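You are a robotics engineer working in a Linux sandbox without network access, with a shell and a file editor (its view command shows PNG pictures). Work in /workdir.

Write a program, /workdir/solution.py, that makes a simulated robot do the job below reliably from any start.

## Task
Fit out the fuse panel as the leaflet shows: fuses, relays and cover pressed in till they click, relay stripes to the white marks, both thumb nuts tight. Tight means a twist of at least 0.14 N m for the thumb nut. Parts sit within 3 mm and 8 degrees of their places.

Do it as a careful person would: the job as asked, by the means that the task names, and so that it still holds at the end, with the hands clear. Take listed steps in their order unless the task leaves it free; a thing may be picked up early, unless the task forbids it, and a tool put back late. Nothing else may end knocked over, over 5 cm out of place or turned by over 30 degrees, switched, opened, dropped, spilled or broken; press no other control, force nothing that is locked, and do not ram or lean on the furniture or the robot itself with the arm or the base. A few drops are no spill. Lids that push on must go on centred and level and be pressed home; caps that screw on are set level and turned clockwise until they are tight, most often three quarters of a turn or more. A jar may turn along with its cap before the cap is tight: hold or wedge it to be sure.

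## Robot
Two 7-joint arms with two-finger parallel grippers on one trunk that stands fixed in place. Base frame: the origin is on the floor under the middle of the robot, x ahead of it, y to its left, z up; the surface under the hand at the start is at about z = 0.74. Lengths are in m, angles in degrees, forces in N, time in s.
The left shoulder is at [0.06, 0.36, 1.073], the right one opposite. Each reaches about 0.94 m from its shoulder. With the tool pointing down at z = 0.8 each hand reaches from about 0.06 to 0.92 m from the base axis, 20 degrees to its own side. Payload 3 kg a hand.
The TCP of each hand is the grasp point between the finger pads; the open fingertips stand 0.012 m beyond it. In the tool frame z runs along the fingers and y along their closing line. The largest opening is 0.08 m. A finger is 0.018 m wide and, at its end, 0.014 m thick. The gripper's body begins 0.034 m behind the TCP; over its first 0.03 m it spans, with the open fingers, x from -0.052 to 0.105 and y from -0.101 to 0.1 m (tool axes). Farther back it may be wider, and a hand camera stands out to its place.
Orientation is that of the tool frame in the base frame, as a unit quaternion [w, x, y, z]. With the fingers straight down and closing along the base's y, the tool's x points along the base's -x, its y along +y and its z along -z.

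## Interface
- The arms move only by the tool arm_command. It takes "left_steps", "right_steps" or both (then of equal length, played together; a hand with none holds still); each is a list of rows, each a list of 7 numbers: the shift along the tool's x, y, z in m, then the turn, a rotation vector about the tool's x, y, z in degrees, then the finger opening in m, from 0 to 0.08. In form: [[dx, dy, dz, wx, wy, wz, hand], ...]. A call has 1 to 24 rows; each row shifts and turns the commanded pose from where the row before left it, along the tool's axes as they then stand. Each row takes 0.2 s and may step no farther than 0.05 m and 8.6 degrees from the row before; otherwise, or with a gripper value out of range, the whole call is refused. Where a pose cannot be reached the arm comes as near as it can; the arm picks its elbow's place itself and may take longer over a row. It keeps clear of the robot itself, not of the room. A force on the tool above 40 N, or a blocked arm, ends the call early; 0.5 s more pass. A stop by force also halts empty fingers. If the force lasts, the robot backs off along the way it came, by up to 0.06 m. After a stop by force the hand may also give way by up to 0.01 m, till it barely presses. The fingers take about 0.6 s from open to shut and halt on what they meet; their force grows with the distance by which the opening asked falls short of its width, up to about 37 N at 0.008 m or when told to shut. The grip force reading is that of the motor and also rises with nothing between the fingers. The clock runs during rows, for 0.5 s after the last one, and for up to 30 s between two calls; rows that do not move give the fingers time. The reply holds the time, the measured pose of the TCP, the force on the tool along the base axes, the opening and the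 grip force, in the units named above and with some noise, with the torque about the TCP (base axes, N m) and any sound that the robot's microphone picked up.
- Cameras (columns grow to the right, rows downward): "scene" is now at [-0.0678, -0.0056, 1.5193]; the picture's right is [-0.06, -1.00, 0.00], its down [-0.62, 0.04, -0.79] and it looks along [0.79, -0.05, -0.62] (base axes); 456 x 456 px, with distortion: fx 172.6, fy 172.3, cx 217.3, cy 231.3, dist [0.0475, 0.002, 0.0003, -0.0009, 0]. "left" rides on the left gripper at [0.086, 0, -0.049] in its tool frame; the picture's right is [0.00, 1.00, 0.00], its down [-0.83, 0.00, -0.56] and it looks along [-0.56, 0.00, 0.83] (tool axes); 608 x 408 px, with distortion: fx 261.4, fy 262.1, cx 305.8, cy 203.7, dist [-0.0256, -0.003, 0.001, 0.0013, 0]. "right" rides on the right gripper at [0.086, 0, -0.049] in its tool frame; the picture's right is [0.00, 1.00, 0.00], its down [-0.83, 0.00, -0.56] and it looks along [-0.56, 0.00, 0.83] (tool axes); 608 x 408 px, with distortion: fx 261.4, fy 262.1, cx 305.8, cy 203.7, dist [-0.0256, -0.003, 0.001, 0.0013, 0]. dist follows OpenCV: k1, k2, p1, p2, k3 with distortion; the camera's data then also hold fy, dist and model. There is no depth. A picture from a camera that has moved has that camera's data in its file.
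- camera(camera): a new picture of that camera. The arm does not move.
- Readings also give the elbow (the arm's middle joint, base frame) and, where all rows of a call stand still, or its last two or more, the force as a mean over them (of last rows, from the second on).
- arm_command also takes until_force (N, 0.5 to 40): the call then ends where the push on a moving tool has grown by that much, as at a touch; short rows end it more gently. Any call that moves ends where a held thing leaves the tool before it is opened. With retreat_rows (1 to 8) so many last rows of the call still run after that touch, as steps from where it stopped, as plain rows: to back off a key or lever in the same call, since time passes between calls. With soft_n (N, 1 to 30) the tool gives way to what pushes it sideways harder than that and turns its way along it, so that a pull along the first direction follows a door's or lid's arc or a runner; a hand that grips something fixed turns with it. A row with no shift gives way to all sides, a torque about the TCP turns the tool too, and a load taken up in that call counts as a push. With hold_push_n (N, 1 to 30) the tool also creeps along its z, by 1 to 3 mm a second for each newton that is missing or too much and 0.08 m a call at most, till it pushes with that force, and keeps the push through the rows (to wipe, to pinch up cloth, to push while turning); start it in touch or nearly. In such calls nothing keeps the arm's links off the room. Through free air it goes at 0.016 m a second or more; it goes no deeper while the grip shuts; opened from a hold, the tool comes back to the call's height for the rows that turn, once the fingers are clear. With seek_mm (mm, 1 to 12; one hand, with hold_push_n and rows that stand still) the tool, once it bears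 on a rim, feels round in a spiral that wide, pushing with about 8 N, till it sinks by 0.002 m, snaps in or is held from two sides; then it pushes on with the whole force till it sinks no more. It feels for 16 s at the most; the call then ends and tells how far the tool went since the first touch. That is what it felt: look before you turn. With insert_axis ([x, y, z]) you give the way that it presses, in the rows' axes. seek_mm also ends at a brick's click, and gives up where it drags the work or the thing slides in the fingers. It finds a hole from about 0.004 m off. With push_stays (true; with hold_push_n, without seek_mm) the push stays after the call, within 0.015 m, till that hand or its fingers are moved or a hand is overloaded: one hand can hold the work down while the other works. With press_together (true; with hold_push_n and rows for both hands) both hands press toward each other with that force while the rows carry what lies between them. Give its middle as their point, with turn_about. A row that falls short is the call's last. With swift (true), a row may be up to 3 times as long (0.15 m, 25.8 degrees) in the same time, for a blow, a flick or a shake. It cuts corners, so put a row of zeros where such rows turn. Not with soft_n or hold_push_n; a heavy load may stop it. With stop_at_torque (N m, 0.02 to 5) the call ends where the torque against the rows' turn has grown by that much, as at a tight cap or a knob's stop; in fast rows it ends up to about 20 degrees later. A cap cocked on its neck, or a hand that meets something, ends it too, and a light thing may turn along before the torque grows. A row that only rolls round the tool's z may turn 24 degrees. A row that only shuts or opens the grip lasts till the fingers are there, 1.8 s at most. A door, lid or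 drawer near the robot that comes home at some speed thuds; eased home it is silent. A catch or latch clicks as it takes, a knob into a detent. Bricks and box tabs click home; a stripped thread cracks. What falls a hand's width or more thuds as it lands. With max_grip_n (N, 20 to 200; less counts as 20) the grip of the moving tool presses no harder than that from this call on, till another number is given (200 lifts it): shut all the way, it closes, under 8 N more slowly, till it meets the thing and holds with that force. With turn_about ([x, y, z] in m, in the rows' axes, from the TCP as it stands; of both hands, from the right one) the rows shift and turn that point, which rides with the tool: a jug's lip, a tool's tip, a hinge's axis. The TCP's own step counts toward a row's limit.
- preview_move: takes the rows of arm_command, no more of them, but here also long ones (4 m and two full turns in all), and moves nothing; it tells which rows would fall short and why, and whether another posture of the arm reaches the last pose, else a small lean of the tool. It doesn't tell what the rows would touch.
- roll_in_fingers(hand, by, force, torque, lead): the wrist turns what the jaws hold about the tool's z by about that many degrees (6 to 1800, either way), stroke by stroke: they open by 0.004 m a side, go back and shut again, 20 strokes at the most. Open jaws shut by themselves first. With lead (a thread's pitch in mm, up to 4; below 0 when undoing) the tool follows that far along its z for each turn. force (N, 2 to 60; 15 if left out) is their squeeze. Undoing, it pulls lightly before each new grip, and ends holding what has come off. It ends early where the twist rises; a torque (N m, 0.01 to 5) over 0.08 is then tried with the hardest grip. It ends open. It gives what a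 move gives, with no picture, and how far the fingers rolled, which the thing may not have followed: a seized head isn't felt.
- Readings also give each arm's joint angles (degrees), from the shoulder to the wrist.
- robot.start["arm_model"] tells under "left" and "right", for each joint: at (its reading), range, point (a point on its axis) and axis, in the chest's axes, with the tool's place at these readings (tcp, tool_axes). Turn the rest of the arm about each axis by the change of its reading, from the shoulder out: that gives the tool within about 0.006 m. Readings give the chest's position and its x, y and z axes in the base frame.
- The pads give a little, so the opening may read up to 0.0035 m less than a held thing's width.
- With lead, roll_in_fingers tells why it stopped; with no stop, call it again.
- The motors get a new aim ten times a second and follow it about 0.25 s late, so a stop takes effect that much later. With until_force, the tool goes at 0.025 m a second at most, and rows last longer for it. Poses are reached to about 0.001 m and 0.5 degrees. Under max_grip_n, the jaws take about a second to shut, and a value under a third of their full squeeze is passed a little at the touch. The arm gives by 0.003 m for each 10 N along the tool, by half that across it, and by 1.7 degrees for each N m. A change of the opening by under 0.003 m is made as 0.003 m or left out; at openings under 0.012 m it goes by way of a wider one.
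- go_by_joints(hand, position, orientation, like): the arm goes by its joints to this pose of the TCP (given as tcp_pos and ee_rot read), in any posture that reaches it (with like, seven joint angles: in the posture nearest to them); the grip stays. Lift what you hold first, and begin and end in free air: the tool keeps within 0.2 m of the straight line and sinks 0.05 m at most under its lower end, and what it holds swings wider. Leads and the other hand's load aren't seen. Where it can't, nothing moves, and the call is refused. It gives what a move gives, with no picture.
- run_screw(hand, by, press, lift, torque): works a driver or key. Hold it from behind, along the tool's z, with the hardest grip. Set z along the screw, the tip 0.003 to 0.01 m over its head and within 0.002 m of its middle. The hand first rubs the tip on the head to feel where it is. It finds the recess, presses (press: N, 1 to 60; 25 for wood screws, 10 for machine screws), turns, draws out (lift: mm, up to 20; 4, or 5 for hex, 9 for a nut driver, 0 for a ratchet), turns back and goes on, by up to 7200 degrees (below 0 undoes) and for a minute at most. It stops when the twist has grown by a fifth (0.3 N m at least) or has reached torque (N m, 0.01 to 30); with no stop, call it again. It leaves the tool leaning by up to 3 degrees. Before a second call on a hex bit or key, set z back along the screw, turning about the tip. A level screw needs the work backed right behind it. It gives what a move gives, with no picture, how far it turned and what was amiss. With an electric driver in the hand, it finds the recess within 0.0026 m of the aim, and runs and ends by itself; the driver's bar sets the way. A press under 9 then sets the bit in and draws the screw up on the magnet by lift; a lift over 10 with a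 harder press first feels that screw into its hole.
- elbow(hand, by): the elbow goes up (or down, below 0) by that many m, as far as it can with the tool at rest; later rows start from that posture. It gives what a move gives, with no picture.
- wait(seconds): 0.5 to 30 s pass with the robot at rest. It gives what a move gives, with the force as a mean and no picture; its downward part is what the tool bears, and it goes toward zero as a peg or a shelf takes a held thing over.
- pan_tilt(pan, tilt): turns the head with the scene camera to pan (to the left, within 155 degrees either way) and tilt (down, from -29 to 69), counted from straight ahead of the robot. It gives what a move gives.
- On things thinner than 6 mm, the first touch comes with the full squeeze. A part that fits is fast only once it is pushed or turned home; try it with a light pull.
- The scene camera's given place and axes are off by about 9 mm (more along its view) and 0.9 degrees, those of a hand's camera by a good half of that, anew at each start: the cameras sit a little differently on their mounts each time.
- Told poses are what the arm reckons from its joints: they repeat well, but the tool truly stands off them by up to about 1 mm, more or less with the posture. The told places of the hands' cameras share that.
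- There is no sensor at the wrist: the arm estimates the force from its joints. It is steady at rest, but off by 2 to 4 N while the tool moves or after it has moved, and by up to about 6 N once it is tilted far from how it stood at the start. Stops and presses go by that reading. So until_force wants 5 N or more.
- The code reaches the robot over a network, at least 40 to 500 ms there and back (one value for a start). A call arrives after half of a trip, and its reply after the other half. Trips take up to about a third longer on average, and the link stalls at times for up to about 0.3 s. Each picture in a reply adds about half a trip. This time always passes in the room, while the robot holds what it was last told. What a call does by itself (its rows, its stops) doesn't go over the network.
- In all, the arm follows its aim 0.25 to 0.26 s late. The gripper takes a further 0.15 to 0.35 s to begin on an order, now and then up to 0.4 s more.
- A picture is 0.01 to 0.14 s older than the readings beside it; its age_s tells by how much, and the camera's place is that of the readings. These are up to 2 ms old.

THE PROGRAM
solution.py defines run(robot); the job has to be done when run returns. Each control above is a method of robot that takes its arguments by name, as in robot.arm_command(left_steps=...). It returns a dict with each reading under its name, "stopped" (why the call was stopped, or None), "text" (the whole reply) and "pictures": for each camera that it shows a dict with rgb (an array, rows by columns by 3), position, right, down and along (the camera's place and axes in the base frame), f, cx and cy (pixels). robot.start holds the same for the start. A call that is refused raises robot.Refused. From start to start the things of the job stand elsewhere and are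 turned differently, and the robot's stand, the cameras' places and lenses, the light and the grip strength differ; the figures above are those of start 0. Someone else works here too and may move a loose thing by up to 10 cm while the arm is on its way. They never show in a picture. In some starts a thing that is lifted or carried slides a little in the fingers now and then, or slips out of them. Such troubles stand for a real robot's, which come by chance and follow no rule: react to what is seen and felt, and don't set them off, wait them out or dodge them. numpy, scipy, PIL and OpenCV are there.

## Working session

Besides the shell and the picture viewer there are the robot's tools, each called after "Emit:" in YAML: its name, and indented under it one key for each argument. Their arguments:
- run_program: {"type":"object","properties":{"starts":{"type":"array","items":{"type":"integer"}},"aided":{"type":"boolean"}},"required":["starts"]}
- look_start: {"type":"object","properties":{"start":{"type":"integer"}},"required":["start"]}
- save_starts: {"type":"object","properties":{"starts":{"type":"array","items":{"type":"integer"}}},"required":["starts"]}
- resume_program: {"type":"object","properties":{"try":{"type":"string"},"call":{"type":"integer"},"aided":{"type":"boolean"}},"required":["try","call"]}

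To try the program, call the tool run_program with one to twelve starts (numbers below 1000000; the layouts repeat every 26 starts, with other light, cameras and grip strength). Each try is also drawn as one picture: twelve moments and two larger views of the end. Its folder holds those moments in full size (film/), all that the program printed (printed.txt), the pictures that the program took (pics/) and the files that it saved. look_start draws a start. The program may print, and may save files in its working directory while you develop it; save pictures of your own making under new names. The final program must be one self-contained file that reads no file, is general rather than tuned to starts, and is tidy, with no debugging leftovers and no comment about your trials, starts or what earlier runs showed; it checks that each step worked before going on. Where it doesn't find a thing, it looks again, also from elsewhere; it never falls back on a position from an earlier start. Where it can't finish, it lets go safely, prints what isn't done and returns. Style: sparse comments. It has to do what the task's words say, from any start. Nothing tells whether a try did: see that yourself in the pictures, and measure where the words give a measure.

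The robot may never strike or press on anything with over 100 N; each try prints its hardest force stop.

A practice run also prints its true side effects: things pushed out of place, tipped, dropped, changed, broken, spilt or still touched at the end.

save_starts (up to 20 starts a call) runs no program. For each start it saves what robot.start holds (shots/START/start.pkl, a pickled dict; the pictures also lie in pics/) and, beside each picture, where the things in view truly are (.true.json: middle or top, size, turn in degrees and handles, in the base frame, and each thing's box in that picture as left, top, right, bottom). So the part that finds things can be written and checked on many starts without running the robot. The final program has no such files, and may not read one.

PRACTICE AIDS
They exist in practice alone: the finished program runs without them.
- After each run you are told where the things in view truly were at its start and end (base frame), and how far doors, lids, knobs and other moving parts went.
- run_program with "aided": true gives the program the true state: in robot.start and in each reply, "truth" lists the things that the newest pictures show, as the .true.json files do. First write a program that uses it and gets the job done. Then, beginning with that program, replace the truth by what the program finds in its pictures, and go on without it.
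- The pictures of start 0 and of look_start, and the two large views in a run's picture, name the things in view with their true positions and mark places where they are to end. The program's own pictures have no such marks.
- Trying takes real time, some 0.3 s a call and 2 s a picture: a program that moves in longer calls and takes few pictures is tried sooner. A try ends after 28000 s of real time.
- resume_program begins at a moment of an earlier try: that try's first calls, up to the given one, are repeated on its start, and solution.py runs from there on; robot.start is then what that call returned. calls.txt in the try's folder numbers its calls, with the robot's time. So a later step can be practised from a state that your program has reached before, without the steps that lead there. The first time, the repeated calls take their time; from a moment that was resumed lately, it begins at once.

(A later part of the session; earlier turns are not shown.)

```bash
cd /workdir; ls; wc -l src/*.py; cmp solution.py final_041.py && echo same; cat src/f_plan.py
```

```text
dev
final_026.py
final_033.py
final_036.py
final_041.py
pics
runs
shots
solution.py
src
src_022
src_025
src_026
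src_033
src_036
src_039
src_040
src_041
start0
tmp
   104 src/a_head.py
   158 src/b_arm.py
   241 src/c_shapes.py
   364 src/d_view.py
   314 src/e_find.py
   364 src/f_plan.py
   538 src/g_job.py
  2083 total
same


# ---------------------------------------------------------------- planning

class Seat:
    """A part's place on the panel: x, y, z of its body's middle, and its yaw.

    Heights over that: entry, where it first can touch the panel; mouth, below which it has found its way
    in; proud, where the hand may let go. play: how far off it may be offered. All in mm.
    """

    def __init__(self, name, kind, place, yaw, entry, mouth, proud, play):
        self.name, self.kind = name, kind
        self.pose = shift(np.multiply(place, MM)) @ turn(Z, yaw) @ UPRIGHT
        self.entry, self.mouth, self.proud, self.play = entry * MM, mouth * MM, proud * MM, play * MM

    def bears(self, pose):
        """Whether a part at this pose in the panel's frame stands in the seat or in its mouth."""
        x, y, z = spot(pose) - spot(self.pose)
        sideways, upward = {'link': (2 * MM, 2.5 * MM), 'nut': (3.5 * MM, 13 * MM)}.get(self.kind.family, (0.01, 0.014))
        angle = apart(pose, self.pose @ self.kind.alike)[1].min()
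        return np.hypot(x, y) < sideways and -0.01 < z < upward and angle < 15


# In the leaflet's order.
SEATS = [
    *[Seat(f'{colour} relay {i + 1}', RELAYS[colour], (*RELAY_SOCKETS[i], 44), 90, 10, 9.6, 0, 2)
      for i, colour in enumerate(('black', 'blue', 'black', 'brown'))],
    *[Seat(f'{colour} fuse {i + 1}', FUSES[colour], (*FUSE_SLOTS[i], 44.5), 90, 10.5, 10.8, 0, 2.3)
      for i, colour in enumerate(('green', 'yellow', 'orange', 'yellow', 'blue', 'green', 'red', 'yellow'))],
    Seat('main link', MAIN_LINK, (*np.mean(STUDS, 0), 30.5), 0, 11, 7.8, 5, 1.4),
    *[Seat(f'thumb nut {i + 1}', THUMB_NUT, (*stud, 40.5), 0, 8, 10, 5, 1.4) for i, stud in enumerate(STUDS)],
    Seat('fuse cover', FUSE_COVER, (0, 0, 41), 90, 35, 4.8, 0, 2.3)]

BODY_CLOUD = np.vstack([HAND.skin(0.016), WRIST.skin(0.06)])
PAD = grid(np.r_[-7.5:8:3], [0], np.r_[-4.5:12:1]) * MM
LEANS = np.vstack([downward(0, np.arange(-42, 21, 2)), downward() @ turn(X, [-22, -11, 11, 22])])
TIPPING = downward() @ turn(X, [-40, 40])  # enough to tip the cover off its side onto its top
HOVER = 0.045
EASY_GRIP, HOPELESS = 1.8, -20
Grasp = collections.namedtuple('Grasp', 'score arm tool opening load grip askew')


def finger_cloud(opening):
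    return np.vstack([finger_boxes(opening).skin(0.01), finger_tips(opening).skin(0.0036)])


def grasps(part, face, half, askew):
    """Tool poses that put the pads on a pair of the part's faces."""
    target, tools = part.pose @ face, []
    line = target[:3, 1]
    lines = [line, unit(line * [1, 1, 0])][:1 + (abs(line[2]) > 0.08)]
    offsets = {'nut': [0], 'link': [0, 8, -8, 22, -22, 33, -33], 'cover': [22, -22, 60, -60]}.get(
        part.kind.family, [0, 5, -5] if askew else [0, 2.5, -2.5, 5, -5, 8.5, -8.5, 10.5, -10.5])
    bites = [-4, 2, 5, 9.3] if askew else [-12, -9, -6, -3, 0, 2, 4, 5.5, 7, 8.2, 9.3]
    if part.kind is MAIN_LINK:
        bites = [5.5, 9.3]
    if askew:
        skews = span(45, 15) if part.kind.family in ('fuse', 'relay') else [0]
        lines = [(turn(Z, heading(line) + skew) @ turn(Y, slant))[:3, 0] for skew, slant in grid(skews, [0, -7, 7])]
    for closing in [side * line for line in lines for side in (1, -1)]:
        down = unit(closing * closing[2] - Z)
        base = frame(np.c_[np.cross(closing, down), closing, down], spot(target))
        local = inverse(base) @ target
        square = (np.degrees(np.arctan2(local[2, 0], local[0, 0])) + 45) % 90 - 45
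        pitches = [square] + [pitch for pitch in range(-40, 21, 10) if abs(pitch - square) > 4]
        pitch, along, bite = grid([-42, -30, -15, 0, 14, 23] if askew else pitches, offsets, bites).T
        depth = (8 - bite) * MM - np.abs(local[2, :3]) @ half
        tools.append(base @ shift(np.c_[along * MM, 0 * along, depth]) @ turn(Y, -pitch) @ shift(-8 * MM * Z))
    return np.vstack(tools)


def kept_above(tools, floor, opening):
    """The tool poses with their fingertips raised to the floor, each only once."""
    sunk = np.maximum(floor - carry(tools, finger_tips(opening).corners().reshape(-1, 3))[..., 2].min(1), 0)
    down = unit(tools[:, :3, 1] * tools[:, 2:3, 1] - Z)
    tools = shift(sunk[:, None] * down / down[:, 2:]) @ tools
    return tools[np.unique(np.round(tools[:, :3] * [50, 50, 50, 1000]).reshape(-1, 12), True, axis=0)[1]]


def pad_areas(tools, target, half):
    """In mm2, how much of the box's faces the worse-placed pad meets."""
    margins = half - np.abs(carry(inverse(target) @ tools[:, None], PAD + np.reshape([1, -1], (2, 1, 1)) * half[1] * Y))
    return 3 * (ramp(margins[..., 0], -MM, MM) * ramp(margins[..., 2], -MM, MM)).sum(2).min(1)


def end_on(held):
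    """Whether a pad bears on the end that goes in; blades can bite into it and cling."""
    return np.abs(held[..., 1, 2]) > 0.5


def squared(held, face):
    """The part's pose in the tool's frame once the jaws have centred it."""
    target = held @ face
    line = target[:3, 1] * np.sign(target[1, 1])
    return frame((spin(np.cross(line, Y)) @ target)[:3, :3], spot(target) * [1, 0, 1]) @ inverse(face)


def best_lean(kind, held):
    """For loads: how far they are left from lying properly, in degrees, and the lean of the tool for that."""
    leans = np.vstack([LEANS, TIPPING]) if kind is FUSE_COVER else LEANS
    fit = -((leans[:, None] @ held)[..., 2, :3] @ kind.downs.T).min(-1)
    return degrees_from(fit.max(0)), leans[fit.argmax(0)]


def handover(load, margin=0.0):
    """The taking hand's pose in the giving hand's frame, to hold the load by its head; None if it can't."""
    kind, axis = load.kind, load.pose[:3, 2]
    angle = degrees_from(axis[2])
    if angle < 84 or abs(axis[1]) > 0.15 or (axis[0] < 0 and angle < 170) or kind is MAIN_LINK:
        return None
    across = unit(np.cross(axis, Y))
    head = frame(np.c_[across, np.cross(axis, across), axis], spot(load.pose) - kind.half[2] * axis)
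    if kind is THUMB_NUT:
        return head @ turn(Z, 90) @ shift(-2 * MM * Z) if angle > 170 else None
    if kind is FUSE_COVER:
        return head @ shift([-kind.off_centre, 0, -MM]) if angle > 170 else None
    if kind.family != 'relay' and abs(load.pose[1, 1]) < 0.9:
        return None
    takers = head @ shift(-np.outer([3, 4, 5], Z) * MM) @ turn(Y, -max(98 - angle, 0))
    gaps = (finger_boxes(load.width) + finger_tips(load.width)).gaps(takers, finger_cloud(load.width + 0.006))
    return takers[np.argmax(gaps > min(2 * MM, gaps.max() - 1e-6))] if gaps.max() > 1.2 * MM + margin else None


class Planner:
    def __init__(self, bench, arms):
        self.bench, self.arms = bench, arms

    def room(self, tools, opening, without=None, load=None):
        """For each tool pose, the least gap between the hand, with its load, and the things on the table."""
        obstacles, table = self.bench.obstacles(without), self.bench.table
        fingers = finger_cloud(opening)
        if load is not None:
            fingers = np.vstack([fingers, load.boxes.skin(0.015)])
        lowest = [carry(tools, cloud)[..., 2].min(1) - table for cloud in (fingers, BODY_CLOUD)]
        return np.min([obstacles.gaps(tools, fingers, 0.03), obstacles.gaps(tools, BODY_CLOUD, 0.035) - 4 * MM,
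                       np.maximum(5 * lowest[0], lowest[0]), lowest[1] - 3 * MM], 0)

    def seating(self, arm, load, seat, margin=-1.5 * MM):
        """The load's pose at its seat, turned to suit the arm; None if this grip can't put it there."""
        kind = load.kind
        if degrees_from(load.pose[2, 2]) > (4 if kind is THUMB_NUT else 16):
            return None
        if abs(spot(load.pose)[0] - kind.off_centre) > 0.012 or kind.family == 'fuse' and abs(load.pose[1, 1]) < 0.9:
            return None
        places = self.bench.panel @ seat.pose @ kind.alike
        tools = shift(seat.proud * Z) @ places @ inverse(load.pose)
        postures, strain = arm.chain.solve(tools)
        if kind is THUMB_NUT:
            strain += [0.05 * abs(arm.free_roll(posture)[0] - 10) for posture in postures]
        strain[np.minimum(self.room(tools, load.width), self.room(tools, load.width + 0.008)) < margin] = np.inf
        best = strain.argmin()
        return places[best] if np.isfinite(strain[best]) else None

    def stance(self, seat):
        """An arm and the pose in which it would hold a part in the seat."""
        kind, place = seat.kind, self.bench.panel @ seat.pose
        load = Part(kind, shift([kind.off_centre, 0, kind.half[2] + 3 * MM]), width=2 * kind.half[1])
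        for arm in sorted(self.arms, key=lambda arm: -arm.sign * spot(place)[1]):
            if (seating := self.seating(arm, load, seat, -np.inf)) is not None:
                return arm, seating @ inverse(load.pose)
        raise Setback('it is out of reach')

    def can_finish(self, arm, load, seat):
        """Whether the load can go to its seat from this grip, at once or by way of the other hand."""
        if self.seating(arm, load, seat, -0.3 * MM) is not None:
            return True
        taker = handover(load)
        other = self.arms[arm is self.arms[0]]
        return taker is not None and self.seating(
            other, Part(load.kind, inverse(taker) @ load.pose, width=load.width), seat) is not None

    def assess(self, part, grip, tools, failed, askew):
        """Those of the tool poses that will do for this grip, as grasps for either arm."""
        kind, (face, half), options = part.kind, grip, []
        floor = self.bench.table - 0.5 * MM if kind is MAIN_LINK else self.bench.floor(spot(part.pose)) + 1.8 * MM
        tools = kept_above(tools, floor, 2 * half[1] + 0.014)
        areas, held = pad_areas(tools, part.pose @ face, half), inverse(tools) @ part.pose
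        x, y, z = np.moveaxis(np.abs(carry(held, kind.shape.boxes.skin(0.004))), -1, 0)
        widths = np.where(kind is THUMB_NUT, 2 * half[1], 2 * (y * (x < 0.011) * (z < 0.0126)).max(1))
        skews = degrees_from(np.abs((held @ face)[:, 1, 1]))
        keep = (areas > 16) & (widths < 2 * half[1] + (5 + 0.7 * skews) * MM)
        tools, areas, held, widths, skews = (a[keep] for a in (tools, areas, held, widths, skews))
        rooms = np.empty((3, len(tools)))
        for width in np.unique(np.round(widths, 3)):
            alike = np.round(widths, 3) == width
            rooms[:, alike] = [self.room(tools[alike], width + 2 * gap, part) / MM for gap in (0.007, 0.003, 0)]
        rooms = np.minimum(rooms[:2], rooms[2])
        usable = np.flatnonzero(rooms.max(0) > np.clip(rooms.max(initial=-99) - 1.5, -9, -3))
        if not len(usable):
            return options
        ease = 0.4 * np.minimum(rooms, 4) + np.minimum(rooms, 0) + [[0.6], [0]]
        scores = (ease.max(0) + 0.6 * np.log2(np.minimum(areas, 160) / 25) - degrees_from(-tools[:, 2, 2]) / 40
                  - skews / 40 - 15 * np.abs(spot(held)[:, 0] - kind.off_centre) - best_lean(kind, held)[0] / 25
                  - end_on(held) * (0.6 + 0.7 * spot(face).any()))
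        for pose in failed:
            distance, angle = apart(tools, pose)
            scores -= 1.5 * (distance < 0.02) * (angle < 25)
        _, first, group = np.unique(np.round(8 * tools[usable, :3, 1:3]).reshape(-1, 6), True, True, axis=0)
        for arm in self.arms:
            totals = scores[usable] - 0.4 * arm.chain.solve(tools[usable[first]])[1][group.ravel()]
            for i in np.argsort(-totals)[:min(np.isfinite(totals).sum(), 600)]:
                total, i = totals[i], usable[i]
                load = Part(kind, held[i], width=widths[i]) if askew else Part(
                    kind, squared(held[i], face), width=2 * half[1])
                options.append(Grasp(total, arm, tools[i], widths[i] + (0.014, 0.006)[ease[:, i].argmax()], load,
                                     grip, askew))
        return options

    def options(self, part, failed, askew):
        """Ways to pick the part up, square to its faces or askew; the best first."""
        grips = [grip for grip in part.kind.grips if abs((part.pose @ grip[0])[2, 1]) < 0.6
                 and part.pose[2, :3] @ spot(grip[0]) > -0.01]
        options = [option for grip in grips
                   for option in self.assess(part, grip, grasps(part, *grip, askew), failed, askew)]
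        return sorted(options, key=lambda option: -option.score)

    def varied(self, part, options, failed):
        """The grasps together with chance variants of the best ones; the best first."""
        chance, tip = np.random.default_rng(0), shift(0.01 * Z)
        for spread in (1, 0.6, 0.4):
            options = sorted(options, key=lambda option: -option.score)
            for grip in part.kind.grips:
                leaders = [option for option in options if option.grip is grip][:16]
                if leaders and leaders[0].score > options[0].score - 2.5:
                    steps = spread * chance.normal(size=(250, 6)) * [0.0025, 0.001, 0.0015, 0.05, 0.06, 0.1]
                    tools = np.resize([option.tool for option in leaders], (250, 4, 4)) @ tip
                    tools = tools @ shift(steps[:, :3]) @ spin(steps[:, 3:]) @ inverse(tip)
                    options += self.assess(part, grip, tools, failed, True)
        return sorted(options, key=lambda option: -option.score)

    @staticmethod
    def reachable(grasp):
        return np.isfinite(grasp.arm.chain.solve(np.array([grasp.tool @ shift(-HOVER * Z), grasp.tool]))[1]).all()

    def grasp(self, part, seat=None, failed=()):
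        """The best way to pick the part up, if possible one that leads on to the seat; None if there is none."""
        square = self.options(part, failed, False)
        best = next(filter(self.reachable, square[:60]), None)
        if best is None or best.score < EASY_GRIP:
            best = next(filter(self.reachable, self.varied(
                part, square + self.options(part, failed, True), failed)[:100]), best)
        onward = (option for option in square if seat and best and option.score > best.score - 2.2
                  and (option.load.pose[2, 2] > 0.95 or handover(option.load, 2 * MM) is not None))
        return next((option for option in itertools.islice(onward, 40)
                     if self.reachable(option) and self.can_finish(option.arm, option.load, seat)), best)

    def grip_ease(self, part):
        grasp = self.grasp(part)
        return min(grasp.score, EASY_GRIP) if grasp else HOPELESS

    def crowded(self, part):
        """Whether the parts that go in before it would leave too little room to pick this one up."""
        bench = copy.copy(self.bench)
        turn_comes = max(i for i, seat in enumerate(SEATS) if seat.kind is part.kind)
        bench.fitted = [Part(seat.kind, bench.panel @ seat.pose) for seat in SEATS[:turn_comes]]
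        if all(other.boxes.clearance(spot(part.pose)) > 0.125 for other in bench.fitted):
            return False
        later = Planner(bench, self.arms).grip_ease(part)
        return later < 0 or later < self.grip_ease(part) - 0.5

    def blocker(self, part):
        """A loose neighbour that is in the way of gripping the part and can be moved."""
        bench, ease = copy.copy(self.bench), self.grip_ease(part)
        for other in self.bench.loose:
            if other is not part and other.kind is not MAIN_LINK and other.boxes.clearance(spot(part.pose)) < 0.11:
                bench.loose = [thing for thing in self.bench.loose if thing is not other]
                if min(Planner(bench, self.arms).grip_ease(part), self.grip_ease(other)) > ease + 0.8:
                    return other

    def slide(self, part, ease, failed=()):
        """A free way along the table that leaves the part easier to grip, with an arm and a fingertip hold for it."""
        obstacles, cloud, bench = self.bench.obstacles(part), part.boxes.skin(0.005), copy.copy(self.bench)
        bench.loose = [other for other in bench.loose if other is not part]
        paths = shift(turn(Z, np.arange(0, 360, 15))[:, None, :3, 0] * np.arange(0, 0.081, 0.005)[:, None])
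        cloud = np.vstack([cloud, cloud + 0.006 * Z]) if part.kind is MAIN_LINK else cloud  # it can't go under things
        gaps = obstacles.gaps(paths.reshape(-1, 4, 4), cloud).reshape(paths.shape[:2])
        free = np.minimum.accumulate(gaps, 1) > min(gaps[0, 0], 0) - 2.5 * MM
        ways, gaps = (a[:, 3::2][free[:, 3::2]] for a in (spot(paths), gaps))
        promise = gaps - 0.1 * length(ways) - 0.4 * np.maximum(length((spot(part.pose) + ways)[:, :2]) - 0.8, 0)
        holds, tried, best = self.fingertip_holds(part), [], None
        for way in ways[np.argsort(-promise)]:
            if any(unit(way) @ unit(other) > 0.8 for other in failed) or any(length(way - w) < 0.009 for w in tried):
                continue
            for arm, tool in holds:
                moved = shift(np.outer([0.5, 1], way)) @ tool
                if self.room(moved, 0, part).min() > 0 and np.isfinite(arm.chain.solve(moved)[1]).all():
                    tried.append(way)
                    new_ease = Planner(bench, self.arms).grip_ease(Part(part.kind, shift(way) @ part.pose))
                    if new_ease > ease + 0.8 or ease < -5 and best is None:
                        ease, best = new_ease - 0.6, (way, arm, tool)
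                    break
            if len(tried) == 10 or ease > EASY_GRIP - 0.8:
                break
        return best

    def fingertip_holds(self, part):
        """Arms and poses in which their shut fingertips bear on the part's top; the best first."""
        up = np.abs(part.pose[2, :3]).argmax()
        top = spot(part.pose) + part.pose[:3, up] * np.sign(part.pose[2, up]) * part.kind.half[up]
        yaw, pitch, roll = grid(range(0, 360, 15), [0, -15, 15, -30, 30, -42], span(30.5, 15)).T
        tools = downward(yaw, pitch) @ turn(X, roll)
        tips = carry(tools, finger_tips(0).corners().reshape(-1, 3))
        lowest = tips[..., 2:] < tips[..., 2:].min(1, keepdims=True) + 0.5 * MM
        tools = shift(top - (tips * lowest).sum(1) / lowest.sum(1)) @ tools
        room = self.room(tools, 0, part)
        tools, room, holds = tools[room > 0], room[room > 0], []
        for arm in self.arms * bool(len(tools)):
            strain = np.maximum(*(arm.chain.solve(shift(height * Z) @ tools)[1] for height in (-0.005, HOVER)))
            costs = 0.4 * strain + degrees_from(-tools[:, 2, 2]) / 40 - np.minimum(room / MM, 6) / 3
            holds += [(cost, arm, tool) for cost, tool in zip(costs, tools) if np.isfinite(cost)]
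        return [hold[1:] for hold in sorted(holds, key=lambda hold: hold[0])[:60]]

    def siding(self, arm, failed):
        """A tool pose that puts the load down in the clear, lying the way that is easiest to take up."""
        load = arm.load
        lean = best_lean(load.kind, load.pose[None])[1][0]
        cloud = load.boxes.skin(0.015)
        lowest = carry(lean, np.vstack([cloud, finger_cloud(load.width + 0.02), BODY_CLOUD]))[:, 2].min()
        x, y, yaw = grid(np.r_[0.40:0.55:0.02], span(0.4, 0.02), range(0, 360, 30)).T
        tools = shift(np.c_[x, y, 0 * x + self.bench.table + MM - lowest]) @ turn(Z, yaw) @ lean
        costs = 4 * np.hypot(3 * (x - 0.46), y) - 60 * self.bench.obstacles().gaps(tools, cloud)
        costs += (tools @ load.pose)[:, 0, 2] + sum(10 * (apart(tools, pose)[0] < 0.07) for pose in failed)
        best = np.argsort(costs)
        tools, costs = (a[np.r_[best[:40], best[40:1000:16]]] for a in (tools, costs))
        postures, strain = arm.chain.solve(tools)
        costs += 0.4 * strain + 10 * (self.room(tools, load.width + 0.02) < 0)
        return tools[costs.argmin()]

    def lookouts(self, part, distance):
        """An arm and two poses from which its camera sees the part well, from different sides."""
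        point, (yaw, pitch) = spot(part.pose), grid(range(0, 360, 30), [0, -22, 12, 26]).T
        fixtures, best = self.bench.fixtures(), (np.inf, None, None)
        ring = point + grid([-0.015, 0.015], [-0.015, 0.015], [0.005])
        for arm in self.arms:
            tools = aimed(arm, point, distance, yaw, pitch)
            postures, strain = arm.chain.solve(tools)
            eyes = spot(tools @ arm.camera.mount)
            hidden = np.array([fixtures.hide(ring, eye).any(0).mean() for eye in eyes])
            costs = np.where(self.room(tools, 0.08) > 0.015, 0.5 * strain + np.abs(pitch) / 40 + 2 * hidden, np.inf)
            rays = unit(eyes - point)
            pairs = costs + costs[:, None] + np.abs(degrees_from(rays @ rays.T) - 55) / 10
            pairs += 0.02 * np.abs(postures - arm.joints).sum(1)[:, None]
            if part.kind is FUSE_COVER:  # the strips on its sides tell which way up it lies
                sideways = np.abs(rays @ np.cross(part.pose[:3, 0], Z))
                pairs += 4 * ramp(np.maximum(sideways, sideways[:, None]), 0.55, 0.2)
            order = list(np.unravel_index(pairs.argmin(), pairs.shape))
            if pairs.min() < best[0]:
                best = pairs.min(), arm, tools[order]
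        if best[1] is None:
            raise Setback('it is out of reach')
        return best[1:]

    def clear_swing(self, arm, postures):
        """Whether the hand stays clear while the joints go evenly from each posture to the next."""
        path = np.vstack([np.linspace(a, b, int(np.abs(b - a).max() / 0.06) + 4)
                          for a, b in itertools.pairwise(postures)])
        return self.room(arm.chain.forward(path)[0], arm.width, load=arm.load).min() > 0.018


def aimed(arm, point, distance, yaw, pitch):
    """The tool pose that has the point in the middle of the camera's picture."""
    camera = downward(yaw, pitch) @ arm.camera.mount
    return shift(point - distance * camera[..., :3, 2] - spot(camera)) @ downward(yaw, pitch)
```

```bash
cd /workdir; cat src/g_job.py
```

```text
# ---------------------------------------------------------------- the job

TABLE = 0.74
CRUISE = 0.88
FINGERTIP = 12.3 * MM
HOME = 2.5 * MM  # how far the top of a seated part may feel off its height
GIVE = 0.7 * MM  # of the arm, for each newton
NUT_WIDTH = 19.5 * MM
NUT_CORNERS = 0.85 * MM  # the jaws open by over this much on their way from its flats to its corners
THREAD = 2200  # degrees that run a nut down its stud, with some to spare
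MEETING = np.array([0.48, 0, 0.87])
# Camera shots for the left arm, mirrored for the right: x, y, distance, yaw, pitch.
WIDE_SHOTS = [[(0.54, 0.14, 0.36, 0, -20), (0.62, 0.42, 0.36, 0, -20), (0.76, 0.27, 0.33, -90, -25)],
              [(0.42, 0.12, 0.32, -40, -15), (0.50, 0.45, 0.34, 30, -15), (0.80, 0.42, 0.32, -20, -10)],
              [(0.40, 0.30, 0.34, -90, -25), (0.66, 0.55, 0.34, 60, -15), (0.78, 0.10, 0.32, -70, -20)]]
PANEL_SHOTS = [(0.26, -100, 8), (0.28, -150, -30), (0.26, 10, 8)]
NUDGES = np.array([(0, 0, 0), (1, 0, 0), (-1, 0, 0), (0, 0.6, 0), (0, -0.6, 0), (2, 0, 0), (-2, 0, 0),
                   (0.5, 0.6, 0), (-0.5, -0.6, 0), (0.5, -0.6, 0), (-0.5, 0.6, 0)])


class Job:
    def __init__(self, robot):
        state, self.sounds = dict(robot.start), set()
        self.arms = [Arm(robot, side, state, self.sounds) for side in ('left', 'right')]
        self.bench = Bench(None, TABLE)
        self.planner = Planner(self.bench, self.arms)
        self.todo, self.surveys = list(SEATS), 0
        self.failed_grips, self.failed_sidings, self.drags = [], [], []

    def other(self, arm):
        return self.arms[arm is self.arms[0]]

    # -------- moving

    def travel(self, arm, goal):
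        """Through free air, by way of greater heights and the parking place if need be."""
        def lifted(pose, level):
            return shift(max(level - spot(pose)[2], 0) * Z) @ pose

        distance, angle = apart(arm.pose, goal)
        if distance < 0.03 and angle < 12:
            return self.go(arm, goal)
        for start, end, detour in ((0, 0, 0), (CRUISE, 0, 0), (0, CRUISE, 0), (CRUISE, CRUISE, 0),
                                   (CRUISE, CRUISE + 0.06, 0), (CRUISE, CRUISE, 1), (CRUISE + 0.06, CRUISE + 0.06, 1)):
            first, stops = lifted(arm.pose, start), [self.parking(arm)] * detour + [lifted(goal, end)]
            postures, strain = arm.chain.solve(np.array(stops))
            setting_out = arm.chain.descend(first[None], arm.joints[None], 8)[0]
            if np.isfinite(strain).all() and self.planner.clear_swing(arm, np.vstack([setting_out, postures])):
                self.go(arm, first)
                if all(arm.swing(stop, posture) for stop, posture in zip(stops, postures)):
                    return self.go(arm, goal)
                self.check_load(arm)
                arm.chain.refused += [goal] * (detour and start > CRUISE)
        raise Setback('no free way for the arm')

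    def go(self, arm, goal):
        """Straight through free air; slowly and by feel if that is downward."""
        wary = {'until_force': 15} if spot(goal)[2] < arm.height - 5 * MM else {}
        stopped = apart(arm.pose, goal)[0] > 2 * MM and arm.move(goal, **wary)
        self.check_load(arm)
        if stopped:
            raise Setback('the hand met something on its way')

    def check_load(self, arm):
        if arm.load and not arm.holds():
            guess = arm.pose @ arm.load.pose
            guess[2, 3] = self.bench.floor(spot(guess)) + 0.028
            self.bench.loose.append(Part(arm.load.kind, guess))
            arm.load = None
            raise Setback('it slipped out of the fingers')

    @staticmethod
    def parking(arm):
        return shift([0.42, 0.42 * arm.sign, 1.02]) @ downward()

    def park(self, arm):
        if apart(arm.pose, self.parking(arm))[0] > 0.01:
            self.travel(arm, self.parking(arm))

    def bring(self, arm, goal):
        self.park(self.other(arm))
        self.travel(arm, goal)

    # -------- looking

    def shoot(self, shots):
        """Pictures from those of the shots (point, distance, yaw, pitch) that the arms can get to."""
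        views = []
        for arm in self.arms:
            for point, distance, yaw, pitch in shots(arm.sign):
                with contextlib.suppress(Setback):
                    self.bring(arm, aimed(arm, np.array(point), distance, yaw * arm.sign, pitch))
                    views.append(arm.look())
        return views

    def survey(self):
        """Look the table over, from other places each time, and take stock."""
        bench, shots = self.bench, WIDE_SHOTS[self.surveys % len(WIDE_SHOTS)]
        self.surveys += 1
        if bench.panel is not None and shots is not WIDE_SHOTS[0]:
            shots = shots + WIDE_SHOTS[0]
        for arm in self.arms:
            arm.grip(0.08)
        views = self.shoot(lambda side: [((x, y * side, TABLE), *rest) for x, y, *rest in shots])
        panel = bench.panel
        if panel is None:
            for arm in self.arms:
                arm.camera.balance(views)
            panel, clarity = Overhead(views, TABLE, cell=0.005).locate(PANEL_MARKS, 0, span(40, 2.5))
            if clarity < 0.2:
                raise Setback('the panel was not found')
        views += self.shoot(lambda side: [(carry(panel, [0.05, -0.03, 0.02]), *shot) for shot in PANEL_SHOTS])
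        if bench.panel is None:
            bench.panel = calibrate(views, panel)
            bench.table = bench.panel[2, 3]
        bench.find_stands(views)
        bench.take_stock(views, [seat.kind for seat in self.todo])

    def inspect(self, part):
        """A close look from two sides; the part as it is found there or nearby, else None."""
        bench, kind = self.bench, part.kind
        for _ in range(3):
            distance = 0.25 if kind is FUSE_COVER or part.merit == 0 else 0.175
            arm, poses = self.planner.lookouts(part, distance)
            views = []
            for pose in poses:
                self.bring(arm, pose)
                if arm.width < 0.07:
                    arm.grip(0.08)
                views.append(arm.look())
            bench.forget(part)
            seen = bench.identify(views, kind, part.pose)
            if part.merit >= LIKELY and apart(seen.pose, part.pose)[0] < 4 * MM:
                seen.merit += 0.2  # it bears out what was known
            if seen.merit < LIKELY or bench.known(seen):
                overhead = Overhead(views, bench.table, bench.leaflet, centre=spot(part.pose), half=(0.2, 0.2))
                things = bench.search(views, overhead, kind, 1, bench.fixtures())
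                seen = max((thing for thing in things if not bench.known(thing)), key=lambda thing: thing.merit,
                           default=seen)
                if seen.merit < LIKELY or bench.known(seen):
                    return None
            if part.merit and apart(seen.pose, part.pose)[0] < 0.025:
                bench.loose.append(seen)
                return seen
            part = seen

    def find(self, kind):
        """A part of the kind, first any that is on the panel or has got away; looks round if one is missing."""
        bench, needed = self.bench, sum(seat.kind is kind for seat in self.todo)
        for surveys in range(4):
            for part in sorted(bench.of_kind(kind), key=lambda p: (not bench.raised(p), p.merit > 0, -p.merit)):
                with contextlib.suppress(Setback):
                    if (surveys or len(bench.of_kind(kind)) >= needed) and (seen := self.inspect(part)):
                        return seen
            if surveys < 3:
                self.survey()
        raise Missing

    def measure(self, arm, trust=0.25):
        """See how the load sits in the fingers."""
        view = arm.look()
        self.check_load(arm)
        seen = find_held(view, arm.load, trust)
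        if seen.merit > 0.1:
            arm.load = seen
        return view

    # -------- handling

    def take(self, part, seat=None):
        """The arm that holds the part squarely; None if the part or a neighbour had to be moved first."""
        grasp = self.planner.grasp(part, seat, self.failed_grips)
        score = grasp.score if grasp else HOPELESS
        if score < 0 and (blocker := self.planner.blocker(part)):
            return self.put_aside(blocker)
        in_vain = [way for start, way in self.drags if length(start - spot(part.pose)) < 6 * MM]
        if score < 0.5 - 3 * len(in_vain) and (plan := self.planner.slide(part, score, in_vain)):
            return self.drag(part, *plan)
        if grasp is None:
            raise Setback('there is no room to grip it')
        arm = self.pick(part, grasp)
        return self.lay_down(arm) if grasp.askew else arm

    def drag(self, part, way, arm, tool):
        """Slide the part along under the fingertips."""
        self.drags.append((spot(part.pose), way))
        self.bring(arm, shift(HOVER * Z) @ tool)
        arm.grip(0)
        self.go(arm, shift(0.014 * Z) @ tool)
        arm.rise(-0.02, step=0.003, until_force=6)
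        arm.rise(-0.003)
        arm.move(shift(way) @ arm.pose, step=0.004, until_force=18)
        part.pose = shift((spot(arm.pose) - spot(tool)) * [1, 1, 0]) @ part.pose
        arm.rise(HOVER)

    def reach_down(self, arm, tool, part):
        """Fingers down around the part, a little to one side or another if they land on something."""
        asides = tool @ shift(np.array([X, -X, Y, -Y]) * 2.2 * MM)
        for goal in [tool, *asides[np.argsort(-self.planner.room(asides, arm.opening, part))[:3]]]:
            if goal is not tool:
                arm.move(goal @ shift((spot(inverse(goal) @ arm.pose)[2] - 0.005) * Z))
            if not arm.move(goal, step=0.004, until_force=8):
                arm.move(goal)
            if abs(spot(inverse(goal) @ arm.pose)[2]) < 3.5 * MM:
                return True
        return False

    def pick(self, part, grasp):
        bench, arm, tool = self.bench, grasp.arm, grasp.tool
        self.failed_grips.append(tool)
        self.bring(arm, tool @ shift(-HOVER * Z))
        arm.grip(grasp.opening)
        seen = follow(arm.look(), part, bench.fixtures(), bench.handicap(part))
        if seen is None:
            raise Setback('it has moved')
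        tool = shift(spot(seen.pose) - spot(part.pose)) @ tool
        self.go(arm, tool @ shift(-0.025 * Z))
        if not self.reach_down(arm, tool, part):
            self.go(arm, tool @ shift(-HOVER * Z))
            raise Setback('the fingers met something on their way down')
        held = shift((spot(inverse(arm.pose) @ tool)) * [1, 0, 1]) @ grasp.load.pose
        arm.grip(0, max_grip_n=20 if end_on(held) else 200)
        if not 0.6 * grasp.load.width < arm.width < grasp.load.width + 5 * MM:
            arm.grip(grasp.opening)
            self.go(arm, tool @ shift(-HOVER * Z))
            part.merit = 0
            raise Setback('the jaws missed it')
        bench.forget(part)
        arm.load = Part(part.kind, held, width=arm.width + MM)
        if arm.rise(0.014, step=0.004, until_force=25) and arm.holds():
            self.release(arm, grasp.opening - arm.width)
            raise Setback('it is stuck')
        self.go(arm, shift(0.02 * Z) @ arm.pose @ shift(-0.02 * Z))
        self.failed_grips.pop()
        return arm

    def release(self, arm, clearance, height=0.05):
        """Let go and draw back; the part counts as loose till it is known to be fitted."""
        load, arm.load = arm.load, None
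        part = Part(load.kind, arm.pose @ load.pose, SURE)
        self.bench.loose.append(part)
        arm.grip(load.width + clearance)
        if abs(arm.pose[2, 1]) > 0.5:  # one finger is under it
            arm.move(arm.pose @ shift(-0.03 * Z), step=0.015)
        arm.rise(height, step=0.015)
        return part

    def lay_down(self, arm):
        tool = self.planner.siding(arm, self.failed_sidings)
        self.failed_sidings.append(tool)
        self.bring(arm, shift(0.05 * Z) @ tool)
        self.go(arm, shift(0.012 * Z) @ tool)
        arm.move(tool, step=0.003, until_force=7)
        self.failed_sidings.pop()
        self.check_load(arm)
        self.release(arm, 0.02)

    def hand_over(self, giver):
        """The two hands meet in a V with the load at its foot; the other one takes the head."""
        taker, relative = self.other(giver), handover(giver.load)
        spread = degrees_from(relative[2, 2])
        stance = turn(X, -giver.sign * (spread / 2 - 4)) @ downward(-90 * giver.sign)
        self.bring(giver, shift(MEETING + (spread - 98) * 0.8 * MM * Z) @ stance)
        self.measure(giver)
        relative = handover(giver.load)
        if relative is None:
            return giver
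        goal, load = giver.pose @ relative, giver.load
        taker.grip(load.width + 0.018)
        self.travel(taker, goal @ shift(-0.07 * Z))
        try:
            self.go(taker, goal @ shift(-0.018 * Z))
            taker.move(goal, step=0.004, until_force=8)
            self.check_load(giver)
            if apart(taker.pose, goal)[0] > 3 * MM:
                raise Setback('the hands did not meet')
            held = inverse(taker.pose) @ giver.pose @ load.pose
            taker.grip(0, max_grip_n=200)
            if abs(taker.width + MM - load.width) > 4 * MM:
                raise Setback('the other hand missed it')
        except Setback:
            taker.grip(load.width + 0.018)
            taker.move(goal @ shift(-0.08 * Z))
            raise
        held[1, 3] = 0
        giver.load, taker.load = None, Part(load.kind, held, width=taker.width + MM)
        giver.grip(load.width + 0.016)
        giver.move(giver.pose @ shift(-0.08 * Z))
        self.park(giver)
        self.measure(taker)
        return taker

    # -------- fitting

    def way_left(self, arm, seat):
        return (arm.pose @ arm.load.pose - self.bench.panel @ seat.pose)[2, 3]

    def offers(self, arm, seat):
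        """Lower the load onto its seat, feeling about; yields at each touch in its mouth."""
        bench = self.bench
        for nudge in NUDGES * seat.play:
            seating = self.planner.seating(arm, arm.load, seat)
            if seating is None:
                raise Setback('it sits badly in the fingers')
            self.bring(arm, shift((seat.entry + 0.016) * Z) @ seating @ inverse(arm.load.pose))
            view = self.measure(arm)
            if apart(seating, arm.pose @ arm.load.pose)[1] > 10:
                continue
            offset = panel_offset(view, bench.panel, bench.fixtures() + arm.load.boxes.at(view.tool))
            home = shift(offset) @ seating @ inverse(arm.load.pose) @ shift(nudge)
            if not arm.settle(shift((seat.entry + 0.004) * Z) @ home):
                arm.rise(-seat.entry - 0.006, step=0.003, until_force=7)
            self.check_load(arm)
            if self.way_left(arm, seat) < seat.mouth:
                yield
            if arm.rise(0.02, step=0.004, until_force=25) and arm.holds():
                self.release(arm, 0.009)
                raise Setback('it is stuck')
        raise Setback('it did not go onto its seat')

    def prod(self, arm, seat, force=0):
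        """Feel for the part with shut fingertips and press it; how far it stands off the height of its place."""
        top = self.bench.panel @ seat.pose @ shift(-seat.kind.half[2] * Z)
        tool = shift(spot(top) + FINGERTIP * Z) @ downward(heading(-arm.pose[:3, 0]))
        arm.grip(0)
        self.go(arm, shift(0.016 * Z) @ tool)
        arm.rise(-0.027, step=0.003, until_force=8)
        if force and arm.height > spot(tool)[2] - 2 * MM:
            arm.move(shift(-(0.006 + GIVE * force) * Z) @ tool, step=0.002, until_force=force)
        height = arm.height - spot(tool)[2]
        arm.rise(0.05)
        return height

    def press_home(self, arm, seat):
        """A relay has to click, for on its side it is just as tall; other parts may pass by their height."""
        height = self.prod(arm, seat, 0 if seat.kind is MAIN_LINK else 34)
        if 'click' not in self.sounds and (seat.kind.family == 'relay' or abs(height) > HOME):
            raise Setback('it did not go home')

    def press_in(self, arm, seat):
        def pressed(force):
            """Whether it clicks, or at least goes on in."""
            if 'click' not in self.sounds:
                arm.rise(-0.011 - GIVE * force, step=0.002, until_force=force)
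            if 'click' not in self.sounds:
                self.measure(arm, trust=0.12)
            return 'click' in self.sounds or self.way_left(arm, seat) < 0.65 * seat.mouth

        self.sounds.discard('click')
        for _ in self.offers(arm, seat):
            if pressed(24) and pressed(34):
                break
        part = self.release(arm, 0.009)
        if 'click' not in self.sounds:
            self.press_home(arm, seat)
        return part

    def lay_link(self, arm, seat):
        next(self.offers(arm, seat))
        part = self.release(arm, 0.012, 0.035)
        self.press_home(arm, seat)
        return part

    def screw_on(self, arm, seat):
        """Turn the nut onto its stud till it stands a light pull, then run it down."""
        for _ in self.offers(arm, seat):
            centre = spot(arm.load.pose)
            axis = carry(arm.pose, centre)
            arm.roll(min(arm.free_roll(arm.joints)[1], 270), 12, hold_push_n=5, turn_about=[*centre[:2], 0])
            self.check_load(arm)
            start = arm.height
            arm.rise(0.009, step=0.002, until_force=7)
            if arm.height - start < 5 * MM:
                part = self.release(arm, 0.008, 0)
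                self.screw_down(arm, seat, axis)
                return part

    def screw_down(self, arm, seat, axis):
        """Long strokes with a light grip, which slips on a seated nut; then the full grip, till that slips too."""
        def take_hold(squeeze, degrees):
            """A fresh hold with room to turn; how far the wrist can go."""
            arm.roll(-min(arm.free_roll(arm.joints)[0], degrees + 5), 22)
            arm.move(shift(centre) @ downward(heading(-arm.pose[:3, 0])))
            arm.grip(0, max_grip_n=squeeze)
            if abs(arm.width - NUT_WIDTH) > 4 * MM:
                arm.grip(NUT_WIDTH + 0.009)
                arm.rise(0.04)
                raise Setback('the nut is not on its stud')
            return min(arm.free_roll(arm.joints)[1], degrees)

        def stroke():
            room, start = take_hold(24, 280), arm.pose
            arm.roll(room, 14)
            arm.grip(NUT_WIDTH + 0.009)
            return (heading((inverse(start) @ arm.pose)[:3, 0]) + 10) % 360 - 10

        def tighten():
            """Whether the nut stands so firm that its corners prise the jaws apart."""
            room, narrowest, prised = take_hold(200, 120), arm.width, False
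            while room > 0 and not prised:
                arm.roll(4, 4)
                room, narrowest = room - 4, min(narrowest, arm.width)
                prised = arm.width > narrowest + NUT_CORNERS
            arm.grip(NUT_WIDTH + 0.009)
            return prised

        centre = np.r_[axis[:2], spot(self.bench.panel @ seat.pose)[2] + 7 * MM]
        turned = 0
        for _ in range(20):
            turned += stroke()
            if turned > THREAD and all(tighten() for _ in range(2)):
                arm.rise(0.04)
                if abs(self.prod(arm, seat)) < HOME:
                    return
                arm.grip(NUT_WIDTH + 0.009)
        raise Setback('it did not screw down tight')

    def stand_over(self, seat):
        arm, tool = self.planner.stance(seat)
        self.bring(arm, shift(HOVER * Z) @ tool)
        return arm

    def finish(self, seat):
        """Press or screw home a part that is thought to stand on its seat already; whether that worked."""
        bench = self.bench
        for part in bench.of_kind(seat.kind):
            if seat.bears(inverse(bench.panel) @ part.pose):
                with contextlib.suppress(Setback):
                    arm = self.stand_over(seat)
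                    if seat.kind is THUMB_NUT:
                        self.prod(arm, seat)
                        arm.grip(NUT_WIDTH + 0.009)
                        self.screw_down(arm, seat, spot(bench.panel @ seat.pose))
                    else:
                        self.press_home(arm, seat)
                    bench.forget(part)
                    return True
        return False

    def fit(self, seat):
        if self.finish(seat):
            return True
        planner, part = self.planner, self.find(seat.kind)
        if self.finish(seat):
            return True
        if seat.kind in (MAIN_LINK, FUSE_COVER) and not self.recheck():
            return False
        arm = self.take(part, seat)
        if arm is None:
            return False
        if planner.seating(arm, arm.load, seat) is None and planner.can_finish(arm, arm.load, seat):
            arm = self.hand_over(arm)
        if planner.seating(arm, arm.load, seat) is None:
            self.lay_down(arm)
            return False
        fitting = {MAIN_LINK: self.lay_link, THUMB_NUT: self.screw_on}.get(seat.kind, self.press_in)
        self.bench.forget(fitting(arm, seat))
        return True

    def recheck(self):
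        """Press the fitted relays and fuses again, since a knock can lift them unheard; whether all are home."""
        bench, count = self.bench, len(self.todo)
        covered = any(map(bench.raised, bench.of_kind(FUSE_COVER)))
        for seat in SEATS:
            if seat not in self.todo and seat.kind.family in ('fuse', 'relay') and not covered:
                with contextlib.suppress(Setback):
                    height = self.prod(self.stand_over(seat), seat, 34)
                    if abs(height) > HOME:
                        self.todo.append(seat)
                    if height > HOME:
                        bench.loose.append(Part(seat.kind, bench.panel @ seat.pose))
        self.sounds.clear()
        self.take_note()
        return len(self.todo) == count

    def take_note(self):
        self.todo.sort(key=SEATS.index)
        self.bench.fitted = [Part(seat.kind, self.bench.panel @ seat.pose) for seat in SEATS if seat not in self.todo]

    def fit_next(self):
        if 'pop' in self.sounds:
            self.recheck()
        if not self.fit(self.todo[0]):
            return False
        self.todo, self.failed_grips, self.failed_sidings = self.todo[1:], [], []
        self.sounds.discard('click')
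        self.take_note()
        return True

    def put_aside(self, part):
        if (part := self.inspect(part)) and (arm := self.take(part)):
            self.lay_down(arm)

    def make_room(self):
        """Move a part that could not be reached later; whether there is none left."""
        part = next(filter(self.planner.crowded, self.bench.loose), None)
        if part:
            self.put_aside(part)
        return part is None

    def stand_down(self):
        """Put down what is held and take the hands away."""
        for arm in sorted(self.arms, key=lambda arm: arm.load is not None):
            for _ in range(3):
                with contextlib.suppress(Setback):
                    self.check_load(arm)
                    if arm.load:
                        self.lay_down(arm)
                with contextlib.suppress(Setback):
                    self.park(arm)

    def persist(self, step, attempts):
        """Try the step till it reports success."""
        for _ in range(attempts):
            try:
                if step() is not False:
                    return True
            except Setback:
                self.stand_down()
        return False

    def carry_out(self):
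        if not self.persist(self.survey, 3):
            return
        self.persist(self.make_room, 14)
        for _ in range(2 * len(SEATS)):
            if not self.todo or not self.persist(self.fit_next, 20):
                return


def run(robot):
    job = Job(robot)
    with contextlib.suppress(Missing):
        job.carry_out()
    job.stand_down()
    print('Not done: ' + ', '.join(seat.name for seat in job.todo) if job.todo else 'The panel is fitted out.')
```

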